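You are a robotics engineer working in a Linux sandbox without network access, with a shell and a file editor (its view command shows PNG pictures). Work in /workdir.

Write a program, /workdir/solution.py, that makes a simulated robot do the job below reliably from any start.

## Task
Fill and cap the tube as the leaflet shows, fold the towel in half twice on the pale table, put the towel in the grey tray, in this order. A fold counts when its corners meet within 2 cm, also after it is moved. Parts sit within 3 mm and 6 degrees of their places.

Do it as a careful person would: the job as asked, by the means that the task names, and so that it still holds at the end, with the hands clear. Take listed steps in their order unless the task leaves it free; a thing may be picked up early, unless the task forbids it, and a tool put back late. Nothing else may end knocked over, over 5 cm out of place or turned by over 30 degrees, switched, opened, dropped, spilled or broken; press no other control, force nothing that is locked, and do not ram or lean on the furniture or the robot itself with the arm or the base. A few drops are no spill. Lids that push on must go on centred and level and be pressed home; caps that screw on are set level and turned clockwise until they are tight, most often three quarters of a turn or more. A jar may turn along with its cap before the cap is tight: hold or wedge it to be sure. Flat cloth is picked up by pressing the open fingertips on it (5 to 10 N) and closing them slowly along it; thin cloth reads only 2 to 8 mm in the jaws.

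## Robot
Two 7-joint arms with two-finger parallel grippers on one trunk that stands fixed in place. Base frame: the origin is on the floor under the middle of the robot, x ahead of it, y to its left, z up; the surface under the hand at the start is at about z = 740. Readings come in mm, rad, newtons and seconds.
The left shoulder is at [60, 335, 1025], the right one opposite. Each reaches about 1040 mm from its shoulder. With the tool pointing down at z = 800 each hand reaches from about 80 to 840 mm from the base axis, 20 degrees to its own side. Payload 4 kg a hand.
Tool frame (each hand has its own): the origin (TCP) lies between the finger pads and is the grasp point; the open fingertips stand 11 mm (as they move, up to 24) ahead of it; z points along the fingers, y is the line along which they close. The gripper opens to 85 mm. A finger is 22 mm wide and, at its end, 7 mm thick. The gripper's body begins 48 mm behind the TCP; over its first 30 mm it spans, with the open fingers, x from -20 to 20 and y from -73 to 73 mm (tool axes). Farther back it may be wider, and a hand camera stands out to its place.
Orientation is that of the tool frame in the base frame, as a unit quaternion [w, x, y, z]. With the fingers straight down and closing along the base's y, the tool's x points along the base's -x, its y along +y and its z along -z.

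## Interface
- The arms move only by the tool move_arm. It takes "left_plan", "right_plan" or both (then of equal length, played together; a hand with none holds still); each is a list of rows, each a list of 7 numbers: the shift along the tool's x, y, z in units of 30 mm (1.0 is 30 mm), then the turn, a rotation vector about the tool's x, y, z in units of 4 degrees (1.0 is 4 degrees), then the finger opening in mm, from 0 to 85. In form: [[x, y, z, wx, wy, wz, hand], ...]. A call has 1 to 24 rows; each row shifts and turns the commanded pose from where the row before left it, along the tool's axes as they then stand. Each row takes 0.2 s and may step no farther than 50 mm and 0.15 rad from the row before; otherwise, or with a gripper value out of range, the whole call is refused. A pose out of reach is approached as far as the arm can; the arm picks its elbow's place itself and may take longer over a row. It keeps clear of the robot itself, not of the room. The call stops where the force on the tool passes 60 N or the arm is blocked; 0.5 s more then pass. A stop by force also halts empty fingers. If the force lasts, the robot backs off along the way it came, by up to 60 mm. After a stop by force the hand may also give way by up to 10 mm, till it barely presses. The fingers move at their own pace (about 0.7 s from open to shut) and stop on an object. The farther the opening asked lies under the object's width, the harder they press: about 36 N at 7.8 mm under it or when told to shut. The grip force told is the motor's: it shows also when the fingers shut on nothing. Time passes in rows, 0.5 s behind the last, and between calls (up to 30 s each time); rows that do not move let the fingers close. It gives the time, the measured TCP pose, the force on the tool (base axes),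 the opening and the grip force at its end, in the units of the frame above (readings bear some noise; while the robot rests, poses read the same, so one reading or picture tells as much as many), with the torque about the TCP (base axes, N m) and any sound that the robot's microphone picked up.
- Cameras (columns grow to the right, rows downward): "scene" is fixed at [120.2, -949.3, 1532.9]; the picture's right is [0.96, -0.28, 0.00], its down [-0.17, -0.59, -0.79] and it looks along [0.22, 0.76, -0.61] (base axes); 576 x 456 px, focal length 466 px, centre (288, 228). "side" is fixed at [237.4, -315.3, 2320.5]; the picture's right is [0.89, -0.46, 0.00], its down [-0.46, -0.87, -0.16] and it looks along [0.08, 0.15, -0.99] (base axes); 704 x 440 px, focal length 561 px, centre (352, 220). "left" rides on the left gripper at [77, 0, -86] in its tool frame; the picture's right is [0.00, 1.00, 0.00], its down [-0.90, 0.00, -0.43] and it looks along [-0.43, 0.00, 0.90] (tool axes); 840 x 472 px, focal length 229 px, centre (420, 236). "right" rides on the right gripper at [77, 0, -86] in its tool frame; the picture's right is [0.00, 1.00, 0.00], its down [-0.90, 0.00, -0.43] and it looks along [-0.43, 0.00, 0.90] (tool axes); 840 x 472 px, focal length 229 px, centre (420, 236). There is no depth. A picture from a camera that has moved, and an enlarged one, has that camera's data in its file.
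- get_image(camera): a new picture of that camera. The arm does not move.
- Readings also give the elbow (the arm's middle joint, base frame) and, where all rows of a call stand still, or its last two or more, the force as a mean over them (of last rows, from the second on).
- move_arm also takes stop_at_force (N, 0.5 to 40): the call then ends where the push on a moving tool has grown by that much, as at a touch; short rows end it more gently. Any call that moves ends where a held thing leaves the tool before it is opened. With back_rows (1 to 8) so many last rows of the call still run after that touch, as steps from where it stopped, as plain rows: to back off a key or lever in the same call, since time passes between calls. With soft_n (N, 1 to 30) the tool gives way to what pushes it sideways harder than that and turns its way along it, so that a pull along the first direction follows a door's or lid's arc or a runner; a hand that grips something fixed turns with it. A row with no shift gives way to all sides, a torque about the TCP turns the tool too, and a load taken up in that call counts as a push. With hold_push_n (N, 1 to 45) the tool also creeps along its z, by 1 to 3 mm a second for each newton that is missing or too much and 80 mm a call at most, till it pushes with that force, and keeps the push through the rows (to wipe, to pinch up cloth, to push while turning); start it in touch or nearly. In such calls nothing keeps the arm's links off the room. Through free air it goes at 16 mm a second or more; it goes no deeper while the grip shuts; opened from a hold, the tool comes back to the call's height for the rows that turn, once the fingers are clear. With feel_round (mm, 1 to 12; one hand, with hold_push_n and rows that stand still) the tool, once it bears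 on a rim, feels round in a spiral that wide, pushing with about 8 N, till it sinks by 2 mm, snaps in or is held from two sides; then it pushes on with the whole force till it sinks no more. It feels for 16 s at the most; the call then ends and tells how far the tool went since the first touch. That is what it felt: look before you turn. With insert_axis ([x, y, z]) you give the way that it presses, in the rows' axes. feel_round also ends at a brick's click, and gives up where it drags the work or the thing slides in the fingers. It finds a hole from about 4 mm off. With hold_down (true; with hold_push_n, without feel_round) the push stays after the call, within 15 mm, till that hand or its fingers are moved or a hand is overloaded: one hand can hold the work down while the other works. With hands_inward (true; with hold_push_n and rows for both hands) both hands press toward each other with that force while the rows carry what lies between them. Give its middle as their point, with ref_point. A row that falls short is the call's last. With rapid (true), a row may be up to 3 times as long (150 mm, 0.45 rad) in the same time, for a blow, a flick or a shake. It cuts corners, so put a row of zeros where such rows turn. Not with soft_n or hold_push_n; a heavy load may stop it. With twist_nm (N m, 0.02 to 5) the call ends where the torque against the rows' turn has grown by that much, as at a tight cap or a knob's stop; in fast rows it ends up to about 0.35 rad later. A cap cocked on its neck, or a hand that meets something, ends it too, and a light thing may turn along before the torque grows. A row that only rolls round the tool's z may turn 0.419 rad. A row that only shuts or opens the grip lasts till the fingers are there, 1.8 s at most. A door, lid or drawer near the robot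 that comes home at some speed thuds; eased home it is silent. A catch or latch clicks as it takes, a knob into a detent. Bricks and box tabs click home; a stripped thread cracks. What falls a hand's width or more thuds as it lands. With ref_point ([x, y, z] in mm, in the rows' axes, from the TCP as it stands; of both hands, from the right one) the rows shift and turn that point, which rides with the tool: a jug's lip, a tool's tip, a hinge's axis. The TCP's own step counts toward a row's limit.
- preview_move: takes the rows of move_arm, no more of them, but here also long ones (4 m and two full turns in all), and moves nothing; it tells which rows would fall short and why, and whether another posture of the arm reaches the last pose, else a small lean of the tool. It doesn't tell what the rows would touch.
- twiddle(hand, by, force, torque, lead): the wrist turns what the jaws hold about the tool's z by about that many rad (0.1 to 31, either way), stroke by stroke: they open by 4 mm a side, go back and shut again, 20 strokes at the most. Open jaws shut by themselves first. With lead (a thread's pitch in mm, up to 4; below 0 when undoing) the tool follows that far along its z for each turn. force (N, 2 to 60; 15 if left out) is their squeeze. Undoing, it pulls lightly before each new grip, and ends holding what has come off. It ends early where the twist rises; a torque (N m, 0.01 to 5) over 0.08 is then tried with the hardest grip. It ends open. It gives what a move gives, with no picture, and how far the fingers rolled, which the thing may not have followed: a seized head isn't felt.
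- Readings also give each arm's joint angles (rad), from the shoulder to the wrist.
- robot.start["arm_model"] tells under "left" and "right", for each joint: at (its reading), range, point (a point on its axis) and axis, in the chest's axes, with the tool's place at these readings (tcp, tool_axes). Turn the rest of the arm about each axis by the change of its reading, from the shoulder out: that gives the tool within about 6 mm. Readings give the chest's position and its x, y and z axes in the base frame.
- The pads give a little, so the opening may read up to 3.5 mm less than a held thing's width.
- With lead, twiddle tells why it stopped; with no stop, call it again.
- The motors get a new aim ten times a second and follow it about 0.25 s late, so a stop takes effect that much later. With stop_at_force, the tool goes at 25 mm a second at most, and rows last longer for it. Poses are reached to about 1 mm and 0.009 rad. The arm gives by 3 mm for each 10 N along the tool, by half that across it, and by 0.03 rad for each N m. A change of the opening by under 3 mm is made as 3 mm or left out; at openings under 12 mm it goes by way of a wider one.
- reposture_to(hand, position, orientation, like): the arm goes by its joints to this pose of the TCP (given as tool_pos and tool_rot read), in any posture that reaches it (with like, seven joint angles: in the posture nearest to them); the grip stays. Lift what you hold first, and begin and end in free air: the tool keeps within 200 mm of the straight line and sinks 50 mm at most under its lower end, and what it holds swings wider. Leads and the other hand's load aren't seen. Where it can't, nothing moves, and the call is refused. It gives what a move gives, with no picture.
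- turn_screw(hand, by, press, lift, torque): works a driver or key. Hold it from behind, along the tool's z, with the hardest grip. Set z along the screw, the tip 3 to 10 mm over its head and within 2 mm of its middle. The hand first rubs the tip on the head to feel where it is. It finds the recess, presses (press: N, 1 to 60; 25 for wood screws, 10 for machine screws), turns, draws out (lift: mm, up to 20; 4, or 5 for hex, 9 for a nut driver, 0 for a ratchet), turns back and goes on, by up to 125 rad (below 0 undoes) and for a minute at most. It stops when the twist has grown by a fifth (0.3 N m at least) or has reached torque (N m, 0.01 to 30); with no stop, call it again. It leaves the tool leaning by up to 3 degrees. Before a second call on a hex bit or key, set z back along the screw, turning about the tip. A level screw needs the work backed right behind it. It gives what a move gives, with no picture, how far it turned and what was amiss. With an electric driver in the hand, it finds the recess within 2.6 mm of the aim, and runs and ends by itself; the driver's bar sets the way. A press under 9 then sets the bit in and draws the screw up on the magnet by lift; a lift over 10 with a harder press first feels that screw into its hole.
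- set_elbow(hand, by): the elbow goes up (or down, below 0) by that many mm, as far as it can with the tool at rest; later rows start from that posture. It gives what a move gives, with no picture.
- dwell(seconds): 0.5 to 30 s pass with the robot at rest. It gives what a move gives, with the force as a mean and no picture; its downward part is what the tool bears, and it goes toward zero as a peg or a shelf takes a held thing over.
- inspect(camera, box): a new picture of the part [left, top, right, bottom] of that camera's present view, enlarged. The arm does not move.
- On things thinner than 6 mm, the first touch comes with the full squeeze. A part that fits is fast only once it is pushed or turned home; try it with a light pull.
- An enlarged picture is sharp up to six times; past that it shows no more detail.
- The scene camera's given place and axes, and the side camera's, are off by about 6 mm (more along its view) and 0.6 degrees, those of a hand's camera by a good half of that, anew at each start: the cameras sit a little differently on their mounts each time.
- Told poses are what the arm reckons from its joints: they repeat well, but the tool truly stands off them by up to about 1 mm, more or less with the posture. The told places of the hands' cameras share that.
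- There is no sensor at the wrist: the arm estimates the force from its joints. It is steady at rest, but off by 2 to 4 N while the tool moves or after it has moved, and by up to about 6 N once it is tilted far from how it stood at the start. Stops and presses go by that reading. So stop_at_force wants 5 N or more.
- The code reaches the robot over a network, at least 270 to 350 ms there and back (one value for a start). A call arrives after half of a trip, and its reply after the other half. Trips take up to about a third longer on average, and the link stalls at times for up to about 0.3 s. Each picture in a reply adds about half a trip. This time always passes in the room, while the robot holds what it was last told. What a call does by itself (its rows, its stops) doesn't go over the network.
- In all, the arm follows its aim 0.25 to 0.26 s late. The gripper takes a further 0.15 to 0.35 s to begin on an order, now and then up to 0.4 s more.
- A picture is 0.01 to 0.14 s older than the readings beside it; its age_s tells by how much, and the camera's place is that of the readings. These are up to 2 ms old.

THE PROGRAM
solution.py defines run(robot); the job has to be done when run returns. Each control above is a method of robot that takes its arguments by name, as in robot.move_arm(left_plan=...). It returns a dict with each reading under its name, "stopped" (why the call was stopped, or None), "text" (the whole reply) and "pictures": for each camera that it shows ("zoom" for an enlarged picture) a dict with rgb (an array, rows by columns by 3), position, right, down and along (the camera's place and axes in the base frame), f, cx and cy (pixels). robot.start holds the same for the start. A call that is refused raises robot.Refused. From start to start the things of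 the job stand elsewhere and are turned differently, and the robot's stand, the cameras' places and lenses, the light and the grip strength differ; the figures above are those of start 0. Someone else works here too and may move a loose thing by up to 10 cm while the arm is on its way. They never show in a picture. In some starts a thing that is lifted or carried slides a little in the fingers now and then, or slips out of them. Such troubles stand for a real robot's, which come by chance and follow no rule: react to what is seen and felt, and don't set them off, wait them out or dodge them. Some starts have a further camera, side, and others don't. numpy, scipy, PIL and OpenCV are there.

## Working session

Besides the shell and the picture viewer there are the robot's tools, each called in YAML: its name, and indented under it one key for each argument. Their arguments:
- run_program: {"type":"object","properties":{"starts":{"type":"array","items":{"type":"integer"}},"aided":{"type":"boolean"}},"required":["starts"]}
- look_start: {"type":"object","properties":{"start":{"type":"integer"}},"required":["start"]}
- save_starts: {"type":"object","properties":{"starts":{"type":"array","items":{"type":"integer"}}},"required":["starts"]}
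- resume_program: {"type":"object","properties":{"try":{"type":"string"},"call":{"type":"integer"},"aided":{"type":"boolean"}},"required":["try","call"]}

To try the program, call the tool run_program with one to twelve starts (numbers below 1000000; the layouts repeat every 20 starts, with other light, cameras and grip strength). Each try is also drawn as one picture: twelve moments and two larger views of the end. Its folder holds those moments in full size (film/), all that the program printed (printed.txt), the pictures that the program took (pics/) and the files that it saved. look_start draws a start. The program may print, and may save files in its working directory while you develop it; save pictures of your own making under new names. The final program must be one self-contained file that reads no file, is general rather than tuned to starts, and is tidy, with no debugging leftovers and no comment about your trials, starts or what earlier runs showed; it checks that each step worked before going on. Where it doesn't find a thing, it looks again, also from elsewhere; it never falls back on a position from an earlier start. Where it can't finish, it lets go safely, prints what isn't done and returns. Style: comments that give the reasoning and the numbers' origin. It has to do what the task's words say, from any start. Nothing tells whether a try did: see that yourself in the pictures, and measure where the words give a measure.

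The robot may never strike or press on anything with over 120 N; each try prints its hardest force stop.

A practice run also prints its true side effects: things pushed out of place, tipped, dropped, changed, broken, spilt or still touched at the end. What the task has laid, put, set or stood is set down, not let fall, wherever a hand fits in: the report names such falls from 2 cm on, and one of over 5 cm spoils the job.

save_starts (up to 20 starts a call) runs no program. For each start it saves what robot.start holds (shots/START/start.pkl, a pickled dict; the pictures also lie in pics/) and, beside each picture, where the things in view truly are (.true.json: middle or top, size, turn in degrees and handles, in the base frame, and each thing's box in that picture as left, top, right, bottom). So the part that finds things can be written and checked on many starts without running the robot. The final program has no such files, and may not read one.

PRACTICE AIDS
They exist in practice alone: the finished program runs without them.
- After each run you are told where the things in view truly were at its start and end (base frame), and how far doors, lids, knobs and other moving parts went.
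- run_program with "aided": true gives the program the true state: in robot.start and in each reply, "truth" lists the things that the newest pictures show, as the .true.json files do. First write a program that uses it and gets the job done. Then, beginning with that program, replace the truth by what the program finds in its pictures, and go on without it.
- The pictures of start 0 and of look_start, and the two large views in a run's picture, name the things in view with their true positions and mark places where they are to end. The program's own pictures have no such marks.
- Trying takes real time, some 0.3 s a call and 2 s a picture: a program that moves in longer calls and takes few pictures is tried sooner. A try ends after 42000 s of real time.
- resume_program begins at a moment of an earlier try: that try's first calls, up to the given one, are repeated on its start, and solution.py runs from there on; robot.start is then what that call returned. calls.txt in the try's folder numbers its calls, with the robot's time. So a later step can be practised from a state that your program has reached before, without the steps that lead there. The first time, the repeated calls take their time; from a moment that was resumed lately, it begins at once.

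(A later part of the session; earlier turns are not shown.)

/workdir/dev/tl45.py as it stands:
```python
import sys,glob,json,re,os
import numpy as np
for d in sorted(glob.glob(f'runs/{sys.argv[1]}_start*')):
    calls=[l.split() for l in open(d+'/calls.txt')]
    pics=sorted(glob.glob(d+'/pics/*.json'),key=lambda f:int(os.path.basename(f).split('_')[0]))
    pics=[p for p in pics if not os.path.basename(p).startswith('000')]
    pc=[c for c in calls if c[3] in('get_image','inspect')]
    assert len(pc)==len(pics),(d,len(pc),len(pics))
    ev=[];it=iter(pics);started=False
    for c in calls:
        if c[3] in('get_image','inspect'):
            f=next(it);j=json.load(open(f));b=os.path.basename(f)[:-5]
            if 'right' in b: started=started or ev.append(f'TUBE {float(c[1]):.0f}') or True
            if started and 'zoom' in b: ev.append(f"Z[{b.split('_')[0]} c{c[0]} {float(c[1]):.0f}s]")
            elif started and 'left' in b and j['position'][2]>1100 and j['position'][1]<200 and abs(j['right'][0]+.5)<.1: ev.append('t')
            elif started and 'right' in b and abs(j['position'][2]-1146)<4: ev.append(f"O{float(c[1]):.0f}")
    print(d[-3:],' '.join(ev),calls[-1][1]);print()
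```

View /workdir/runs/049_start414/film.png

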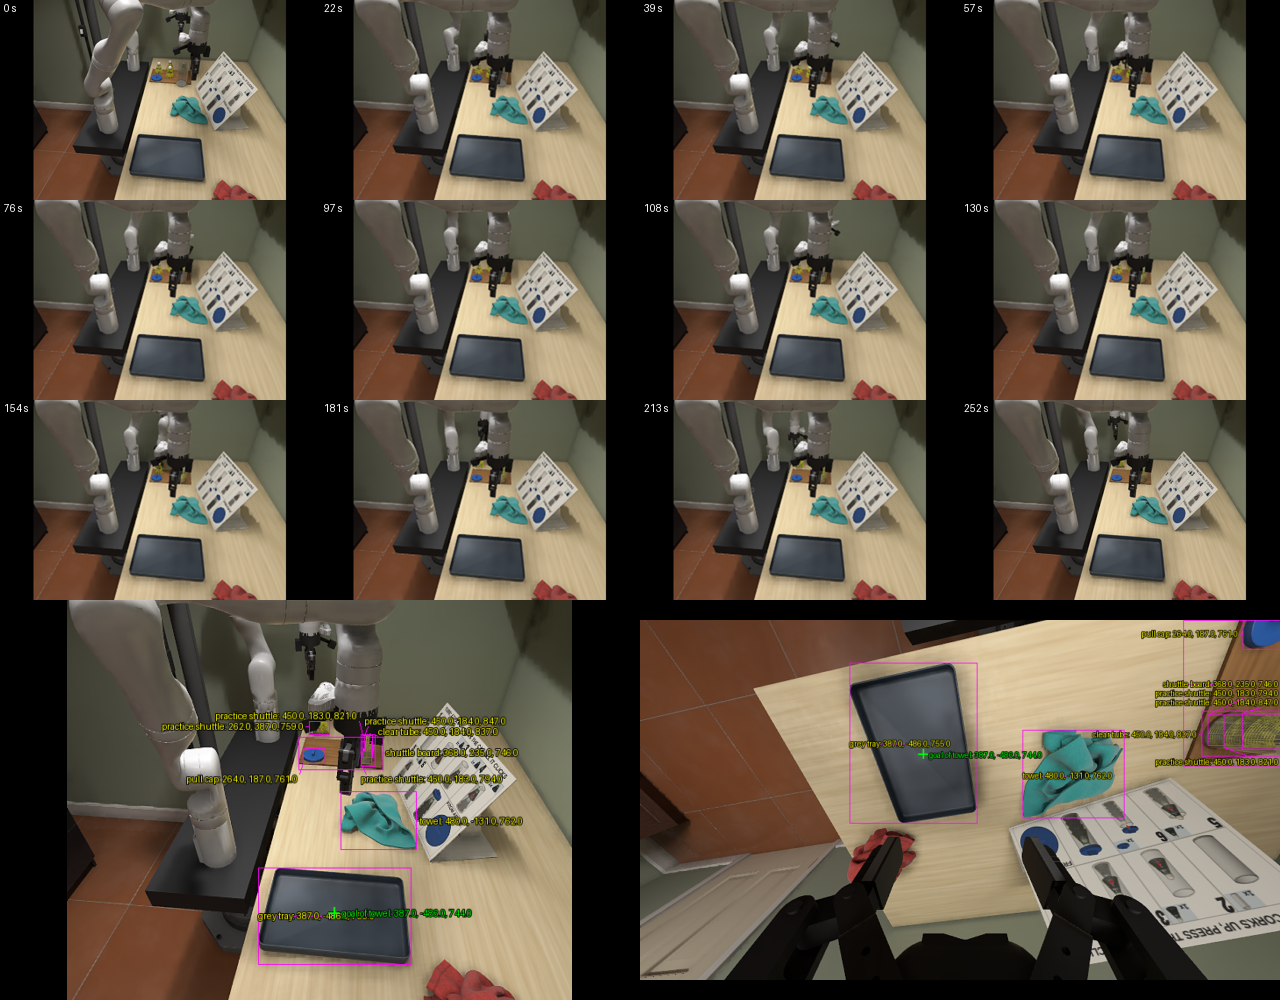

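```bash
cd /workdir
for d in runs/049_*; do echo $d $(stat -c %y $d/calls.txt | cut -c12-19) first $(ls -tr --time-style=+%T -l $d/pics | sed -n 2p | awk '{print $6}') last $(ls -t --time-style=+%T -l $d/pics | sed -n 2p | awk '{print $6}') $(tail -1 $d/calls.txt); done; ls runs/049_start414; nproc; python dev/tl45.py 049
```

```text
runs/049_start402 00:00:00 first 00:00:00 last 00:00:00 420 816.0 s move_arm
runs/049_start405 00:00:00 first 00:00:00 last 00:00:00 684 1399.2 s move_arm
runs/049_start407 00:00:00 first 00:00:00 last 00:00:00 314 596.7 s move_arm
runs/049_start410 00:00:00 first 00:00:00 last 00:00:00 916 2014.0 s move_arm
runs/049_start411 00:00:00 first 00:00:00 last 00:00:00 304 547.2 s move_arm
runs/049_start414 00:00:00 first 00:00:00 last 00:00:00 162 251.9 s move_arm
runs/049_start417 00:00:00 first 00:00:00 last 00:00:00 530 1038.3 s move_arm
runs/049_start419 00:00:00 first 00:00:00 last 00:00:00 511 1038.9 s move_arm
runs/049_start421 00:00:00 first 00:00:00 last 00:00:00 575 1223.0 s move_arm
runs/049_start428 00:00:00 first 00:00:00 last 00:00:00 1148 2465.5 s move_arm
runs/049_start435 00:00:00 first 00:00:00 last 00:00:00 433 872.4 s move_arm
runs/049_start444 00:00:00 first 00:00:00 last 00:00:00 575 1195.2 s move_arm
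calls.txt
film
film.png
pics
printed.txt
solution.py
2
402 TUBE 203 O222 t t O368 Z[284 c243 431s] O449 O500 Z[322 c278 505s] O510 t O606 Z[408 c359 685s] O704 O762 Z[449 c398 767s] Z[471 c419 814s] 816.0

405 TUBE 216 O235 t t t O361 Z[284 c243 421s] O439 O493 Z[323 c279 499s] Z[346 c300 553s] O559 O563 t O652 Z[419 c368 708s] O727 O784 Z[460 c407 789s] O794 t O902 Z[545 c489 959s] O976 O1038 Z[585 c527 1043s] Z[607 c548 1094s] O1100 O1104 t O1186 Z[686 c624 1263s] O1282 O1342 Z[725 c662 1347s] Z[747 c683 1397s] 1399.2

407 TUBE 253 O274 t t O401 Z[300 c257 468s] O487 O540 Z[338 c292 545s] Z[360 c313 595s] 596.7

410 TUBE 243 O269 t O370 Z[282 c241 430s] O447 O502 Z[320 c276 509s] Z[343 c297 561s] O568 O572 t O658 Z[436 c385 753s] O771 O823 Z[473 c420 829s] O836 t t O956 Z[563 c506 1029s] O1047 O1111 Z[603 c544 1117s] Z[625 c565 1170s] O1177 O1181 t O1306 Z[723 c660 1387s] O1402 t t t t O1586 t O1672 t O1796 Z[927 c858 1882s] O1902 O1956 Z[963 c894 1962s] Z[985 c915 2012s] 2014.0

411 TUBE 220 O240 t t O362 Z[285 c244 411s] O428 O489 Z[326 c282 495s] Z[349 c303 545s] 547.2

414  251.9

417 TUBE 226 O249 t O333 Z[274 c234 384s] O401 O454 Z[313 c270 460s] O468 t O552 Z[385 c337 612s] O630 O681 Z[422 c372 686s] O740 O743 t O821 Z[529 c473 912s] O930 O980 Z[565 c508 986s] Z[587 c529 1036s] 1038.3

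419 TUBE 199 O219 t t O326 t O372 t O430 t O517 Z[354 c307 576s] O592 O646 Z[391 c342 652s] O658 t t t t t O859 Z[509 c454 913s] O932 O981 Z[546 c489 987s] Z[568 c510 1037s] 1038.9

421 TUBE 247 O273 t O362 Z[283 c242 424s] O441 O494 Z[321 c277 500s] O556 O560 t O626 t t t O792 Z[470 c416 857s] O873 t t t O1026 Z[572 c514 1082s] O1102 O1162 Z[613 c553 1167s] Z[634 c574 1221s] 1223.0

428 TUBE 225 O246 t O380 t O461 t t t t t O647 t O695 t t t t O804 t O886 Z[512 c456 940s] O959 O964 t O1055 t O1106 O1132 t t O1412 t t t O1581 Z[837 c770 1656s] O1675 O1680 t t t t O1941 Z[1011 c940 2017s] O2034 O2039 t O2130 t O2233 t O2289 t O2372 Z[1212 c1137 2443s] O2460 2465.5

435 TUBE 220 O239 t O333 Z[274 c234 405s] O424 O478 Z[312 c269 483s] O489 t O587 t O665 Z[426 c375 739s] O759 O813 Z[464 c411 818s] Z[486 c432 870s] 872.4

444 TUBE 238 O259 t O348 Z[288 c246 428s] O445 O450 t O556 t O682 Z[441 c389 773s] O791 O847 Z[479 c425 853s] O860 t t O998 Z[574 c516 1059s] O1079 O1134 Z[613 c553 1140s] Z[635 c574 1193s] 1195.2
```

```bash
cd /workdir && cat src/e_tube.py
```

```text
# ---------------------------------------------------------------- filling and capping the tube

CAMERA = np.array([77.0, 0, -86])  # in the tool's axes
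NEST = 26.5  # how much higher each shuttle sits than the one under it
FLOOR = 3.5  # the thickness of the tube's floor


class TubeJob:
    """The left hand's part of the work. As the leaflet shows, the four shuttles go into the tube
    with their corks up, and the cap is pressed on till it clicks."""

    def __init__(self, arms):
        self.arms, self.board, self.tube = arms, None, None
        self.shuttles, self.cap = [], None  # as last seen standing or lying about
        self.count = 0  # of the shuttles in the tube
        self.height_known = False

    # -- looking

    def hover(self, spot, z, yaw, lean=(0, 0)):
        """Takes the camera over a spot, with the TCP at height z, and looks."""
        pose = Pose(at(spot, z), yaw, lean)
        pose = pose.but(by=-(pose.axes @ CAMERA)[:2])
        while strain("left", pose) > 0.5 and pose.p[0] < 450:
            pose = pose.but(by=(10, 0))
        here = self.arms.pose("left")
        self.arms.go("left", [here.but(z=max(here.p[2], min(z, 985))), pose])
        self.arms.raise_elbow("left")
        return self.arms.look("left")

    def lookouts(self):
        """Places over and around the board to look from, each with the wrist's yaw."""
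        return [(self.board.centre + np.array(offset) @ self.board.axes, yaw) for offset, yaw in
                (((-10, 0), 10), ((60, -70), 100), ((100, -20), 190), ((150, 90), 200), ((0, 110), 240), ((30, -160), 120))]

    def survey(self):
        """Looks with the wrist turned three ways, which also shows how the camera sits."""
        self.board = find_board(self.arms.look("left")) or find_board(self.hover((400, 230), 1120, 10))
        if self.board is None:
            raise Failed("the board with the tube was not found")
        views = [self.hover(spot, 1020, yaw) for spot, yaw in self.lookouts()[:3]]
        shuttles = [(view, shuttle.fitted([view], 0.1)) for view in views for shuttle in find_shuttles(view)]
        self.arms.mount["left"] = camera_mount([(view, np.array([s.foot, s.top])) for view, s in shuttles if s.seen > 0.6])
        note('mount', self.arms.mount["left"])
        self.board = next(filter(None, map(find_board, views[::-1])), self.board)
        self.tube = find_tube(views)[0]
        self.locate_tube(190)
        views[2].remount(self.arms.mount["left"])
        self.shuttles, self.cap = self.standing(views[2]), find_cap(views[2])

    def standing(self, view):
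        found = [s.fitted([view]) for s in find_shuttles(view) if length((s.foot - self.tube.foot)[:2]) > 55]
        return [s for s in found if s.shares[0] > 0.3 and s.tilt < 30]

    def loose_shuttles(self, view):
        """From afar a standing shuttle may pass for a fallen one, so those are asked for last."""
        return self.standing(view) or find_fallen(view, [self.tube], self.board)

    def measure_shuttle(self, view, expected):
        """The shuttle at or near the expected one, from close by; None if there is none."""
        def off(shuttle):
            return length((shuttle.foot + shuttle.top - expected.foot - expected.top)[:2]) / 2

        standing = self.standing(view)
        for guess in sorted((s for s in standing if off(s) < 130), key=off):
            if off(guess) > 40 and expected.tilt > 45:
                break
            shuttle = guess.fitted([self.arms.enlarge("left", view, [guess.foot, guess.top], 45)], 1.5)
            note('shuttle', shuttle)
            if shuttle.seen > 0.5:
                return shuttle
            standing.remove(guess)
        fallen = [s for s in find_fallen(view, standing + [self.tube], self.board) if off(s) < 130]
        note('fallen', *fallen)
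        return min(fallen, key=off, default=None)

    def look_for(self, find):
        """Goes from one lookout to the next till find(view) gives something."""
        lookouts = self.lookouts()
        for spot, yaw in lookouts[2:] + lookouts[1::-1]:
            found = find(self.hover(spot, 1020, yaw))
            if found:
                return found
        return None

    def measure_tube(self, view, guess):
        """Measures the tube near a guess and counts what is in it. False unless the rim shows."""
        close = self.arms.enlarge("left", view, [guess.top, guess.foot], 55)
        tube = guess.fitted([close]) if guess.tilt > 5 else guess
        if tube.tilt < 5:
            # Upright, it stands on the board as long as its middle is over it.
            ground = BOARD if self.board.distance(tube.top) < 0 else TABLE
            tube = Tube(at(tube.top, ground)).fitted([close], 1.5 if self.height_known else 8, 0.01)
            if not self.height_known and tube.shares[0] > 0.6:
                # The rim's size tells the camera's height, which turning the wrist hardly shows.
                self.arms.mount["left"][:3] += (ground - tube.foot[2]) * UP @ close.axes
                self.height_known = True
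                note('dz', ground - tube.foot[2])
            tube.foot[2] = ground
        note('tube', tube)
        if tube.shares[0] < 0.45:
            return False
        self.tube = tube
        # The top shuttle looks a tenth larger with each one under it.
        tops = [Shuttle(self.seat(n), tube.axis).fitted([close], 1.5, 3).shares for n in range(4)]
        scores = [1.7] + [2 * skirt + cork for skirt, cork in tops]
        self.count = int(np.argmax(scores))
        note('count', self.count, np.array(scores))
        return True

    def seat(self, under):
        """Where the foot of a shuttle sits in the tube, with so many under it."""
        return self.tube.foot + (FLOOR + NEST * under) * self.tube.axis

    def locate_tube(self, yaw, lean=(0, 0), z=1000):
        """Measures the tube from right above, where its rim shows best. If it is not where it
        was, goes where the picture suggests, then round about."""
        last = self.tube.top[:2]
        for spot in [last] + [last + 80 * toward(a) for a in (180, 90, 270, 0)]:
            view = self.hover(spot, z, yaw, lean)
            if spot is last and self.measure_tube(view, self.tube):
                return
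            guess, score = find_tube([view])
            note('search', guess, score)
            if score > 0.62:
                view = self.hover(guess.top, z, yaw, lean)
                guess, score = find_tube([view])
                if score > 0.62 and self.measure_tube(view, guess):
                    return
        raise Failed("the tube was not found")

    # -- taking

    def clearance(self, pose, taking):
        """Between the hand and the parts, each taken for a cylinder, but for the one at `taking`."""
        def from_part(part):
            points = pose.to_base(HAND_SHAPE) - part.foot
            along = points @ part.axis
            beside = np.linalg.norm(points - along[:, None] * part.axis, axis=1) - part.RADIUS
            return np.max([beside, along - part.HEIGHT - (0 if part is self.tube else 15), -along], axis=0).min()

        parts = [self.tube] + [p for p in self.shuttles + [self.cap] if p and length(p.top - taking) > 35]
        return min(map(from_part, parts))

    def easiest(self, poses):
        """The best of these poses to take something by, and its cost."""
        def cost(pose):
            return (strain("left", pose) + strain("left", pose.but(by=(0, 0, 100))) + length(pose.lean) / 15
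                    + max(0, 15 - self.clearance(pose, pose.p)) / 2 + abs(pose.yaw - 150) / 60)

        return min(poses, key=cost)

    def from_above(self, point, axis, yaws, leans):
        """The hand leans only about its closing line, so that the pads stay flat on the thing
        and do not twist it."""
        return self.easiest([Pose.of(point, swing(UP, axis) @ Pose(point, yaw).axes @ turn([0, lean, 0]), yaw)
                             for yaw in yaws for lean in leans])

    def over(self, grasp, opening, lowest=0):
        """Brings the open hand 75 mm above a grasp, by way of the height that clears the tube."""
        self.arms.opening["left"] = opening
        here = self.arms.pose("left")
        high = self.tube.top[2] + 50
        if length((here.p - grasp.p)[:2]) > 25 or abs(here.yaw - grasp.yaw) > 10:
            self.arms.go("left", [here.but(z=max(high, here.p[2])), grasp.but(z=high)])
            self.arms.raise_elbow("left")
        self.arms.go("left", grasp.but(z=max(grasp.p[2] + 75, lowest)))
        return self.arms.look("left")

    def across_cork(self, shuttle, yaw, lean=0):
        """The grasp of a fallen shuttle, the fingers leaning toward its skirt. Their tips pass
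        the middle of the cork by 7 mm, or as far as the ground lets them."""
        pose = Pose(shuttle.top - 2 * shuttle.axis, yaw, -lean * unit(shuttle.axis[:2]))
        past = min(8, (Shuttle.TOP_RADIUS - 1.5 - 11 * np.sin(np.radians(lean))) / np.cos(np.radians(lean)))
        return pose.but(by=(past - finger_reach(25)) * pose.axes[:, 2])

    def shuttle_grasp(self, shuttle, yaws):
        if shuttle.tilt < 45:
            # With the TCP about level with the cork's crown, the pads lie on its straight side.
            # The last shuttle is held higher, so that the hand can bring it down to its seat.
            point = shuttle.top + (14 if self.count == 3 else 10) * shuttle.axis
            return self.from_above(point, shuttle.axis, yaws, np.arange(-25, 26, 5))
        yaw = heading(shuttle.axis) % 180
        return self.easiest([self.across_cork(shuttle, y) for y in (yaw, yaw + 180)
                             if 5 < y < 300 and min(abs(y - np.array(yaws))) < 45])

    def approach(self, shuttle):
        """Looks at a shuttle from above its grasp till it is found where it was expected.
        Returns the shuttle and the grasp, or None twice."""
        for _ in range(4):
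            grasp = self.shuttle_grasp(shuttle, np.arange(15, 271, 15))
            expected, shuttle = shuttle, self.measure_shuttle(self.over(grasp, 55, 890), shuttle)
            if shuttle is None:
                break
            if length(shuttle.top - expected.top) < 15 and angle_between(shuttle.axis, expected.axis) < 20:
                return shuttle, self.shuttle_grasp(shuttle, [grasp.yaw])
        return None, None

    def take_cork(self, shuttle, grasp):
        """Returns the shuttle in the tool's axes; raises Dropped if it isn't between the pads."""
        note('grasp', grasp.p, grasp.yaw, grasp.lean, self.clearance(grasp, shuttle.top), strain('left', grasp))
        self.arms.opening["left"] = 55 if shuttle.tilt < 45 else 45
        self.arms.go("left", grasp.but(by=(0, 0, 35)), 25)
        self.arms.move({"left": grasp}, 10, stop_at_force=10)
        if self.arms.pose("left").p[2] < grasp.p[2] + 4:
            self.arms.fingers(["left"], [17])
        if not 20.5 < self.arms.width("left") < 29:
            raise Dropped("the cork is not between the pads")
        grasp = self.arms.pose("left")
        return HeldShuttle(grasp.to_tool(shuttle.foot), shuttle.axis @ grasp.axes)

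    def set_down(self, pose, opening):
        """Lowers what is held to a pose, or till it touches, lets go and rises."""
        self.arms.go("left", pose.but(by=(0, 0, 15)), 25)
        self.arms.move({"left": pose}, 4, stop_at_force=6)
        self.arms.fingers(["left"], [opening])
        self.arms.go("left", self.arms.pose("left").but(by=(0, 0, 70)), 20)

    def righting(self, foot, way):
        """For a shuttle that lies with its skirt toward the heading `way`: the grasp, and the
        pose that stands it on foot. The hand has to swing by the 105 degrees that the shuttle
        lies from upright. Turning the wrist round in between keeps it on the robot's right of
        the shuttle both times, away from the wall."""
        lying = Shuttle(at(foot[:2] + 35 * toward(way), foot[2] + 30.6), at(-69.3 * toward(way), -18))
        grasp = self.across_cork(lying, way + 180, 40)
        stand = Pose(foot, way, 65 * toward(way))
        return lying, grasp, stand.but(by=-stand.axes @ grasp.to_tool(lying.foot))

    def stand_shuttle(self, shuttle, grasp):
        """Lays a fallen shuttle where there is room for a leaning hand, and stands it up there."""
        if self.clearance(grasp, shuttle.top) < 5 and length((shuttle.top - self.tube.foot)[:2]) < 160:
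            self.move_tube(self.free_spot(self.tube.foot, Tube.RADIUS, shuttle))
            return

        def room(place):
            poses = self.righting(*place)[1:]
            crowd = [length((p.foot - place[0])[:2]) - 110 for p in self.shuttles + [self.cap, self.tube] if p]
            ease = [self.clearance(pose, shuttle.top) - 20 * strain("left", pose) for pose in poses]
            return min(30, *crowd, *ease) - abs(place[1] - 80) / 10

        spots = [at(self.board.centre + np.array([a, b]) @ self.board.axes, BOARD)
                 for a in range(-90, 91, 20) for b in (-40, 0, 40)]
        foot, way = max(((spot, way) for spot in spots for way in (50, 65, 80, 95, 110)), key=room)
        lying = self.righting(foot, way)[0]
        note('righting', foot, way, room((foot, way)))
        held = self.take_cork(shuttle, grasp)
        down = self.across_cork(lying, way if held.foot[0] < 0 else way + 180)
        high = self.tube.top[2] + 70
        self.arms.go("left", [grasp.but(z=high), down.but(z=high)], 35)
        self.set_down(down.but(by=(0, 0, 2)), 45)
        shuttle = self.measure_shuttle(self.over(self.across_cork(lying, way + 180), 55, 890), lying)
        if shuttle is None or angle_between(shuttle.axis, lying.axis) > 25 or length(shuttle.top - lying.top) > 25:
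            return
        grasp = self.across_cork(shuttle, heading(shuttle.axis) % 360, 40)
        self.arms.go("left", grasp.but(z=890))
        held = self.take_cork(shuttle, grasp)
        stand = self.righting(foot, way)[2]
        self.arms.go("left", [grasp.but(z=890), grasp.but(z=high, lean=(0, 0)),
                              stand.but(z=high + 40, lean=(0, 0)), stand.but(z=high)], 35)
        self.set_down(self.placing(held, foot + 2 * UP), 45)
        note('stood')
        self.arms.go("left", [stand.but(z=high), stand.but(z=high + 40, lean=(0, 0))])

    def in_hand(self, held, least=0):
        """Measures a held part anew, as things may slide in the fingers; a change under `least`
        is taken for an error. Returns the part and the enlarged picture."""
        pose, view = self.arms.pose("left"), self.arms.look("left")
        part = type(held)(pose.to_base(held.foot), pose.axes @ held.axis)
        close = self.arms.enlarge("left", view, [part.foot, part.top], 55)
        tries = (type(held)(part.foot - slid * UP, part.axis).fitted([close]) for slid in (0, 8))
        part = max(tries, key=lambda p: p.shares.sum())
        note('inhand', part)
        if self.arms.width("left") < self.arms.opening["left"] + 3:
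            raise Dropped("the hand is empty")
        if part.shares[0] > 0.3 and length(pose.to_tool(part.foot) - held.foot) > least:
            held = type(held)(pose.to_tool(part.foot), part.axis @ pose.axes)
        return held, close

    def placing(self, held, foot, axis=UP):
        """The pose, nearest to the present one, that has the held part's foot and axis there."""
        here = self.arms.pose("left")
        axes = swing(here.axes @ held.axis, axis) @ here.axes
        return Pose.of(foot - axes @ held.foot, axes, here.yaw)

    def carry_to_tube(self, held, gap):
        """Carries a part to `gap` above the rim. Returns it as it is then held."""
        here = self.arms.pose("left")
        upright = self.placing(held, at(here.to_base(held.foot), self.tube.top[2] + 35))
        # The way bends away from the shoulder once the part is above the shuttles.
        out = upright.but(p=[max(upright.p[0], min(380, self.tube.top[0] - 130))])
        self.arms.go("left", [here.but(by=(0, 0, 20)), upright.but(z=max(upright.p[2] - 90, here.p[2] + 20)), out], 35)
        for least_seen in (0.2, 0.08, 0):  # the part may hide the rim, which matters less if the tube stays put
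            self.locate_tube(upright.yaw, upright.lean, upright.p[2])
            held = self.in_hand(held)[0]
            self.arms.settle("left", self.placing(held, self.tube.top + 25 * self.tube.axis, self.tube.axis))
            self.arms.settle("left", self.placing(held, self.tube.top + gap * self.tube.axis, self.tube.axis))
            # Part and rim side by side in one picture share the camera's errors. The rim
            # behind the cap's edge pulls that 3 mm aside.
            held, close = self.in_hand(held, 5 if isinstance(held, Cap) else 0)
            tube = self.tube.fitted([close], 1, 0.01)
            note('rim', tube)
            if tube.shares[0] > least_seen:
                self.tube = tube if tube.shares[0] > 0.6 else self.tube
                return held
        raise Failed("the tube was not found under the hand")

    def insert_shuttle(self, held):
        """Lowers the shuttle on the tube's axis till it sits on the others, or as deep as the
        hand fits: its knuckles meet the rim when the TCP is 13 mm under it."""
        axis = self.tube.axis
        pose = self.placing(held, self.seat(self.count), axis)
        pose = pose.but(by=axis * max(0, (self.tube.top - pose.p) @ axis - 10))
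        self.arms.go("left", pose.but(by=axis * ((self.arms.pose("left").p - pose.p) @ axis)))
        self.arms.go("left", pose.but(by=12 * axis), 20)
        self.arms.settle("left", pose)
        note('release', pose.p, self.arms.pose("left").p)
        self.arms.fingers(["left"], [32])
        if self.arms.width("left") < 30.5 or length((pose.p - self.tube.top)[:2]) > 5:
            # Off the axis, the open fingers may wedge in the mouth and take the tube along.
            pose = pose.but(p=self.tube.top[:2], by=3 * UP)
            self.arms.go("left", pose, 4)
        self.arms.go("left", pose.but(by=60 * axis), 25)

    def fill(self):
        for _ in range(12):
            if not self.shuttles:
                self.locate_tube(np.clip(self.arms.yaw["left"], 100, 200))
                if self.count == 4:
                    return
                self.shuttles = self.look_for(self.loose_shuttles)
                if not self.shuttles:
                    break
            # The standing ones go first, which makes room for the fallen.
            shuttle = min(self.shuttles, key=lambda s: (s.tilt > 45, length(s.foot - self.tube.foot)))
            self.shuttles.remove(shuttle)
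            try:
                shuttle, grasp = self.approach(shuttle)
                if shuttle and shuttle.tilt < 45:
                    held = self.take_cork(shuttle, grasp)
                    self.insert_shuttle(self.carry_to_tube(held, 6))
                    self.count += 1
                    note('inserted', self.count)
                    continue
                if shuttle:
                    self.stand_shuttle(shuttle, grasp)
            except Dropped:
                note('LOST', self.arms.now['stopped'])
                self.withdraw()
            self.shuttles = []
        raise Failed("not all four shuttles are in the tube")

    def withdraw(self):
        self.arms.fingers(["left"], [np.clip(self.arms.width("left") + 12, 55, 85)])
        here = self.arms.pose("left")
        self.arms.go("left", [here.but(z=max(here.p[2], 1000)), here.but(z=max(here.p[2], 1000), lean=(0, 0))])

    def free_spot(self, near, radius, shunned=None):
        """The nearest place where a round thing stands level and clear of the other parts."""
        spots = near[:2] + np.mgrid[-200:201:4, -200:201:4].reshape(2, -1).T
        edge = self.board.distance(spots)
        cost = np.linalg.norm(spots - near[:2], axis=1) + 200 * (edge > 0) + 3 * np.maximum(0, 420 - spots[:, 0])
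        cost[abs(edge) < radius + 6] = np.inf
        for other in self.shuttles + [self.cap, shunned]:
            if other:
                gap = 75 if other is shunned else 25
                apart = np.linalg.norm(spots - (other.foot + other.top)[:2] / 2, axis=1)
                cost += 9 * np.maximum(0, radius + other.RADIUS + gap - apart)
        return at(spots[cost.argmin()], BOARD if edge[cost.argmin()] < 0 else TABLE)

    def move_tube(self, spot):
        """Takes the tube by its rim and stands it on a spot."""
        self.arms.opening["left"] = 85
        self.locate_tube(150)
        tube = self.tube
        # The pads close along any lean, so they set the tube straight in the hand.
        yaw = (heading(tube.axis) - 90 - 100) % 180 + 100 if tube.tilt > 5 else 150
        grasp = Pose.of(tube.top - 12 * tube.axis, swing(UP, tube.axis) @ Pose(tube.top, yaw).axes, yaw)
        self.arms.settle("left", grasp.but(by=45 * tube.axis))
        if (self.arms.move({"left": grasp}, 10, stop_at_force=6)
                and self.arms.fingers(["left"], [72]) and self.arms.width("left") > 73):
            note('tube gripped')
            grasp = self.arms.pose("left")
            held = Tube(grasp.to_tool(tube.foot), tube.axis @ grasp.axes)
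            lift = 20 if length(spot - tube.foot) < 80 else 95  # a long way leads over the shuttles
            self.arms.move({"left": [grasp.but(by=(0, 0, lift)), self.placing(held, spot + lift * UP)]}, 15)
            self.tube = Tube(spot)
            self.set_down(self.placing(held, spot - 3 * UP), 85)
        else:
            self.withdraw()
        self.locate_tube(yaw)

    def stand_tube(self):
        """A tube that leans off the board's edge could not take the cap's push."""
        for _ in range(3):
            if self.tube.tilt < 5:
                return
            self.move_tube(self.free_spot(self.tube.foot, Tube.RADIUS))
        raise Failed("the tube does not stand upright")

    def take_cap(self):
        """Takes the cap by its handle; returns it in the tool's axes, or None."""
        view = self.hover(self.cap.foot + [40, 0, 0], 980, 150)
        for _ in range(4):
            cap = self.cap = find_cap(view)
            if cap is None:
                return None
            close = self.arms.enlarge("left", view, [cap.foot], 55)
            edge = self.board.distance(cap.foot)
            if -5 < edge < Cap.RADIUS:  # it can only lean where it overhangs the board's edge
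                cap = cap.fitted([close], 2)
            else:
                cap = Cap(at(cap.foot, BOARD if edge < 0 else TABLE)).fitted([close], 1, 0.01)
            bar = cap.bar_heading(close)
            note('cap', cap, bar, edge)
            # The fingertips come to 3 mm above the disc.
            grasp = self.from_above(cap.top + 28 * cap.axis, cap.axis,
                                    [y for y in (bar - 180, bar, bar + 180) if 10 < y < 290], [-10, 0, 10])
            if length(self.arms.pose("left").p - grasp.p) < 85:
                break
            view = self.over(grasp, 40)
        else:
            return None
        note('grasp', grasp.p, grasp.yaw, grasp.lean, self.clearance(grasp, grasp.p), strain('left', grasp))
        self.arms.go("left", grasp.but(by=(0, 0, 25)), 20)
        self.arms.move({"left": grasp}, 10, stop_at_force=10)
        self.arms.fingers(["left"], [0])
        grasp = self.arms.pose("left")
        return Cap(grasp.to_tool(cap.foot), cap.axis @ grasp.axes) if 6 < self.arms.width("left") < 14 else None

    def hook_cap(self, held):
        """Set down flat, the cap jams on the rim unless it is true to a millimetre. So one edge
        goes down outside the rim first, is drawn in against it, and the rest swings level."""
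        rim = self.tube.top
        level = self.placing(held, rim)
        side = unit(level.axes[:, 1] * [1, 1, 0])
        hook = rim + Tube.RADIUS * side

        def tilted(angle, out, up):
            tilt = turn(angle * np.cross(UP, side))
            return Pose.of(hook + tilt @ (level.p - hook) + out * side + up * UP, tilt @ level.axes, level.yaw)

        self.arms.settle("left", tilted(7, 4, 5))
        self.arms.go("left", [tilted(7, 4, -3), tilted(7, -1.5, -3.5), tilted(3.5, -1.5, -3.5),
                              tilted(0, -1, -3.5), tilted(0, 0, -4)], 2)
        note('levelled')

    def press_cap(self, held, forces):
        """Pushes harder and harder till the cap clicks; more would only drag the tube about.
        Returns whether it clicked, and how far its edge then was under the rim."""
        for force in forces:
            self.arms.fingers(["left"], [0] * 4, hold_push_n=force)
            sunk = self.tube.top[2] - self.arms.pose("left").to_base(held.foot)[2]
            clicked = "snap" in self.arms.now["text"]
            note('push', force, clicked, sunk)
            if clicked or not -3 < sunk < 18:
                break
        self.arms.fingers(["left"], [0] * 4, hold_push_n=2)
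        note('eased')
        return clicked, sunk

    def put_cap_on(self):
        for _ in range(5):
            self.cap = self.cap or self.look_for(find_cap)
            if self.cap is None:
                break
            try:
                held = self.take_cap()
                if held and self.seat_cap(held):
                    return
            except Dropped:
                pass
            note('LOST', self.arms.now['stopped'])
            self.withdraw()
            self.cap = None
        raise Failed("the cap is not on the tube")

    def seat_cap(self, held):
        for _ in range(3):
            held = self.carry_to_tube(held, 25)
            self.hook_cap(held)
            clicked, sunk = self.press_cap(held, (10, 18, 26))
            if not clicked and -3 < sunk < 18:
                # If it is cocked in the mouth, it levels itself when the fingers let go.
                self.arms.fingers(["left"], [25])
                self.arms.fingers(["left"], [0])
                clicked, sunk = self.press_cap(held, (10, 18, 26, 35, 45))
            if clicked:
                self.arms.fingers(["left"], [30])
                note('open')
                self.arms.go("left", self.arms.pose("left").but(by=(0, 0, 60)), 20)
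                return True
            lifted = at(self.arms.pose("left").to_base(held.foot), self.tube.top[2] + 30)
            self.arms.go("left", self.placing(held, lifted), 10)
        raise Failed("the cap did not click home")

    def lay_aside(self):
        """Sets down what the hand may still hold, on a free spot if it gets there, and rises."""
        here = self.arms.pose("left")
        if self.arms.width("left") > self.arms.opening["left"] + 1:
            high = here.but(z=max(here.p[2], self.tube.top[2] + 100))
            spot = self.free_spot(here.p, Cap.RADIUS, self.tube)
            self.arms.move({"left": [high, high.but(p=spot[:2])]}, 25)
            self.arms.move({"left": self.arms.pose("left").but(z=spot[2] + 25)}, 5, stop_at_force=6)
        with suppress(Failed, Dropped):
            self.withdraw()
        self.shuttles, self.cap = [], None

    def run(self):
        self.arms.unwind()
        self.arms.go("right", Pose([400, -400, 1080], -10))  # out of the left hand's way
        self.survey()
        for tries_left in (2, 1, 0):
            try:
                self.stand_tube()
                self.fill()
                self.stand_tube()
                self.put_cap_on()
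                break
            except (Failed, Dropped, ValueError) as trouble:  # the last from a picture with nothing to measure
                note('TUBEFAIL', trouble)
                self.lay_aside()
                if not tries_left:
                    raise
                print(f"Going on with the tube after a setback: {trouble}.")
        self.arms.go("left", self.arms.pose("left").but(z=1040))
        note('end')
```

```bash
cd /workdir && cat src/d_arms.py; sed -n 100,162p runs/049_start414/calls.txt | tr '\n' ';'; ls runs/049_start414/film runs/049_start414/pics | tail -75 | tr '\n' ' '
```

```text
# ---------------------------------------------------------------- arms

SHOULDER = {"left": np.array([60.0, 335, 1025]), "right": np.array([60.0, -335, 1025])}
WRIST, UPPER_ARM, FOREARM = 309.0, 421.0, 314.0  # from the arm model

# The hand in its own axes, as boxes: half-open fingers, linkage, body and wrist, the camera and
# the block opposite to it.
HAND_BOXES = np.array([[(-11, -36, -20), (11, 36, 20)], [(-20, -73, -85), (20, 73, -20)],
                       [(-42, -42, -200), (42, 42, -85)], [(-45, -45, -340), (45, 45, -200)],
                       [(60, -22, -125), (112, 22, -82)], [(-56, -18, -115), (-28, 18, -82)]])
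HAND_SHAPE = np.vstack([np.stack(np.meshgrid(*np.linspace(*box, 5).T), -1).reshape(-1, 3) for box in HAND_BOXES])


def gap_between(a, b):
    """Between the hands at two poses."""
    def from_boxes(points):
        outside = np.maximum(HAND_BOXES[:, :1] - points, points - HAND_BOXES[:, 1:])
        return np.linalg.norm(np.maximum(outside, 0), axis=-1).min()

    return min(from_boxes(a.to_tool(b.to_base(HAND_SHAPE))), from_boxes(b.to_tool(a.to_base(HAND_SHAPE))))


def arm_at(hand, pose):
    """With the elbow at its highest: the wrist from the shoulder, and the upper arm's slope in rad."""
    wrist = pose.p - WRIST * pose.axes[:, 2] - SHOULDER[hand]
    span = length(wrist)
    lift = np.arccos(np.clip((UPPER_ARM ** 2 + span ** 2 - FOREARM ** 2) / (2 * UPPER_ARM * span), -1, 1))
    return wrist, np.arcsin(wrist[2] / span) + lift


def strain(hand, pose):
    """0 for a pose that the arm takes with ease. It grows as the elbow nears its fold stop (at
    241 mm from shoulder to wrist) or its full stretch, as the wrist nears its stop (at 120
    degrees), and as the upper arm nears the vertical, where the shoulder's joints wind up."""
    wrist, slope = arm_at(hand, pose)
    elbow = UPPER_ARM * at(np.cos(slope) * unit(wrist[:2]), np.sin(slope))
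    span, bend = length(wrist), angle_between(wrist - elbow, pose.axes[:, 2])
    return (max(0, 275 - span) + max(0, span - 690) + max(0, np.degrees(slope) - 85) + 3 * max(0, bend - 108)) / 10


class Arms:
    """The robot, moved by poses instead of rows."""

    def __init__(self, robot):
        self.robot, self.now = robot, robot.start
        self.yaw = {hand: 0.0 for hand in HANDS}
        self.opening = {hand: 85.0 for hand in HANDS}
        self.mount = {hand: np.zeros(6) for hand in HANDS}
        self.strength = 20.0  # the hardest grip so far; the grippers' full force may be as low as this

    def pose(self, hand):
        w, x, y, z = self.now[hand + "_tool_rot"]
        pose = Pose.of(self.now[hand + "_tool_pos"], Rotation.from_quat([x, y, z, w]).as_matrix(), self.yaw[hand])
        self.yaw[hand] = pose.yaw
        return pose

    def width(self, hand):
        return self.now[hand + "_grip_width"]

    def look(self, camera):
        return View(self.robot.get_image(camera=camera)["pictures"][camera], self.mount.get(camera, np.zeros(6)))

    def enlarge(self, hand, view, points, margin):
        """A closer look at the part of a hand's present view that holds these points."""
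        around = np.array(points)[:, None] + margin * np.vstack([view.axes.T[:2], -view.axes.T[:2]])
        pixels = view.pixels(around.reshape(-1, 3))
        size = np.array(view.rgb.shape[1::-1])
        box = [*np.clip(pixels.min(axis=0), 0, size - 40), *np.clip(pixels.max(axis=0), 40, size)]
        return View(self.robot.inspect(camera=hand, box=[int(v) for v in box])["pictures"]["zoom"], self.mount[hand])

    def play(self, rows, **options):
        """Runs rows for one or both hands; True if none was stopped."""
        count = len(next(iter(rows.values())))
        for first in range(0, count, 24):
            plans = {hand + "_plan": plan[first:first + 24] for hand, plan in rows.items()}
            self.now = self.robot.move_arm(**plans, **options)
            for hand in rows:
                self.pose(hand)
                self.strength = max(self.strength, self.now[hand + "_gripper_force"])
            if self.now["stopped"] or "out of reach" in self.now["text"]:
                return False
        return True

    def move(self, ways, step=45.0, **options):
        """Takes each hand in ways through its pose or list of poses, in step with the other,
        at `step` mm a row at most. True if they got there. Nothing moves if they would meet."""
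        ways = {hand: way if isinstance(way, list) else [way] for hand, way in ways.items()}
        last = {hand: self.pose(hand) for hand in HANDS}
        least_gap = min(12, gap_between(*last.values()) - 2)
        rows = {hand: [] for hand in ways}
        for leg in range(max(map(len, ways.values()))):
            legs = {hand: (last[hand], way[min(leg, len(way) - 1)]) for hand, way in ways.items()}
            # A row may turn by 8.6 degrees.
            count = int(max(max(length(b.p - a.p) / step, np.hypot(b.yaw - a.yaw, length(b.lean - a.lean)) / 7.5)
                            for a, b in legs.values())) + 1
            for i in range(1, count + 1):
                for hand, (start, end) in legs.items():
                    a, b = last[hand], start.mix(end, i / count)
                    twist = Rotation.from_matrix(a.axes.T @ b.axes).as_rotvec(degrees=True)
                    rows[hand].append([float(v) for v in (*a.to_tool(b.p) / 30, *twist / 4, self.opening[hand])])
                    last[hand] = b
                if gap_between(*last.values()) < least_gap:
                    note('GAP', last['left'].p, last['left'].yaw, last['right'].p, last['right'].yaw)
                    return False
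        done = self.play(rows, **options)
        if done:
            self.yaw.update({hand: last[hand].yaw for hand in ways})
        return done

    def go(self, hand, way, step=45.0):
        """A move through free air, which has to succeed."""
        if not self.move({hand: way}, step):
            if "left the tool" in (self.now["stopped"] or ""):
                raise Dropped("a part left the hand")
            raise Failed(f"the {hand} hand was stopped on its way")

    def elbow_aside(self, hand):
        """From the upright plane through shoulder and wrist, in which it is out of everything's way.
        A quarter turn of the hand swings it by about 45 mm, and it does not come back by itself."""
        return abs((self.now[hand + "_elbow"] - SHOULDER[hand]) @ unit(np.cross(arm_at(hand, self.pose(hand))[0], UP)))

    def raise_elbow(self, hand):
        """Keeps the elbow off the wall, with the tool at rest. That leaves it up to 50 mm aside."""
        if abs(self.now[hand + "_joint angles"][0]) > 1.8:  # the shoulder has flipped over, and nears its stop
            self.plumb_arm(hand)
        if self.elbow_aside(hand) > 70:
            self.now = self.robot.set_elbow(hand=hand, by=200)

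    def plumb_arm(self, hand, yaw=None):
        """Takes the elbow right into that plane, and the wrist to the yaw if one is given. The tool,
        which has to point down, sways meanwhile."""
        pose, side = self.pose(hand).but(yaw=yaw), -1 if hand == "left" else 1
        wrist, slope = arm_at(hand, pose)
        bearing, elbow = np.radians(heading(wrist)), self.now[hand + "_joint angles"][3]
        roll = min(np.pi + side * (np.radians(pose.yaw) - bearing), 3)
        like = np.array([side * bearing, np.pi / 2 - slope, 0, elbow, 0, np.pi / 2 + slope - elbow, roll])
        with suppress(self.robot.Refused):
            self.now = self.robot.reposture_to(hand=hand, position=pose.p.tolist(), like=like.tolist(),
                                               orientation=np.roll(Rotation.from_matrix(pose.axes).as_quat(), 1).tolist())
            self.yaw[hand] = pose.yaw
        note('PLUMB', hand, np.round(like, 2).tolist(), self.now[hand + "_joint angles"], self.elbow_aside(hand))

    def unwind(self):
        """The wrists start near a stop, as a rule the one from which the job's turns lead away."""
        for hand, yaw in zip(HANDS, (30, -30)):
            if self.now[hand + "_joint angles"][6] < 0:
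                self.plumb_arm(hand, yaw)

    def settle(self, hand, pose):
        """Goes to a pose, then takes out the millimetre or two that a long move leaves."""
        for _ in range(3):
            self.go(hand, pose, 30)
            if length(self.pose(hand).p - pose.p) < 0.6:
                break

    def fingers(self, hands, openings, **options):
        for hand in hands:
            self.opening[hand] = openings[-1]
        return self.play({hand: [[0.0] * 6 + [float(o)] for o in openings] for hand in hands}, **options)

100 152.4 s move_arm;101 154.1 s move_arm;102 156.4 s move_arm;103 158.0 s move_arm;104 158.4 s get_image;105 159.0 s inspect;106 159.9 s get_image;107 160.5 s inspect;108 162.5 s move_arm;109 163.8 s move_arm;110 164.9 s move_arm;111 166.0 s move_arm;112 167.2 s move_arm;113 167.5 s get_image;114 168.1 s inspect;115 169.6 s move_arm;116 171.5 s move_arm;117 172.7 s move_arm;118 173.8 s move_arm;119 175.0 s move_arm;120 176.5 s move_arm;121 177.9 s move_arm;122 180.8 s move_arm;123 182.1 s move_arm;124 182.5 s get_image;125 185.7 s move_arm;126 187.1 s move_arm;127 187.5 s get_image;128 188.4 s inspect;129 190.8 s move_arm;130 192.3 s move_arm;131 194.1 s move_arm;132 197.1 s move_arm;133 197.5 s get_image;134 198.1 s inspect;135 200.7 s move_arm;136 201.1 s get_image;137 204.9 s move_arm;138 206.3 s move_arm;139 206.7 s get_image;140 209.9 s move_arm;141 211.2 s move_arm;142 211.6 s get_image;143 212.6 s inspect;144 215.4 s move_arm;145 216.7 s move_arm;146 219.3 s move_arm;147 221.8 s move_arm;148 225.2 s set_elbow;149 225.6 s get_image;150 226.1 s inspect;151 228.0 s move_arm;152 236.1 s reposture_to;153 236.4 s get_image;154 239.4 s move_arm;155 240.7 s move_arm;156 241.0 s get_image;157 244.4 s move_arm;158 245.8 s move_arm;159 246.2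 s get_image;160 248.6 s move_arm;161 250.2 s move_arm;162 251.9 s move_arm;050_zoom.png 056_left.json 056_left.png 057_zoom.json 057_zoom.png 067_left.json 067_left.png 068_zoom.json 068_zoom.png 076_left.json 076_left.png 077_zoom.json 077_zoom.png 078_left.json 078_left.png 079_zoom.json 079_zoom.png 088_left.json 088_left.png 089_zoom.json 089_zoom.png 101_left.json 101_left.png 102_zoom.json 102_zoom.png 112_left.json 112_left.png 113_zoom.json 113_zoom.png 115_left.json 115_left.png 119_left.json 119_left.png 120_zoom.json 120_zoom.png 127_left.json 127_left.png 128_zoom.json 128_zoom.png 129_left.json 129_left.png 130_zoom.json 130_zoom.png 137_left.json 137_left.png 138_zoom.json 138_zoom.png 150_left.json 150_left.png 153_left.json 153_left.png 154_zoom.json 154_zoom.png 160_left.json 160_left.png 161_zoom.json 161_zoom.png 163_left.json 163_left.png 167_left.json 167_left.png 170_left.json 170_left.png 171_zoom.json 171_zoom.png 179_left.json 179_left.png 180_zoom.json 180_zoom.png 183_left.json 183_left.png 187_left.json 187_left.png 190_left.json 190_left.png 
```

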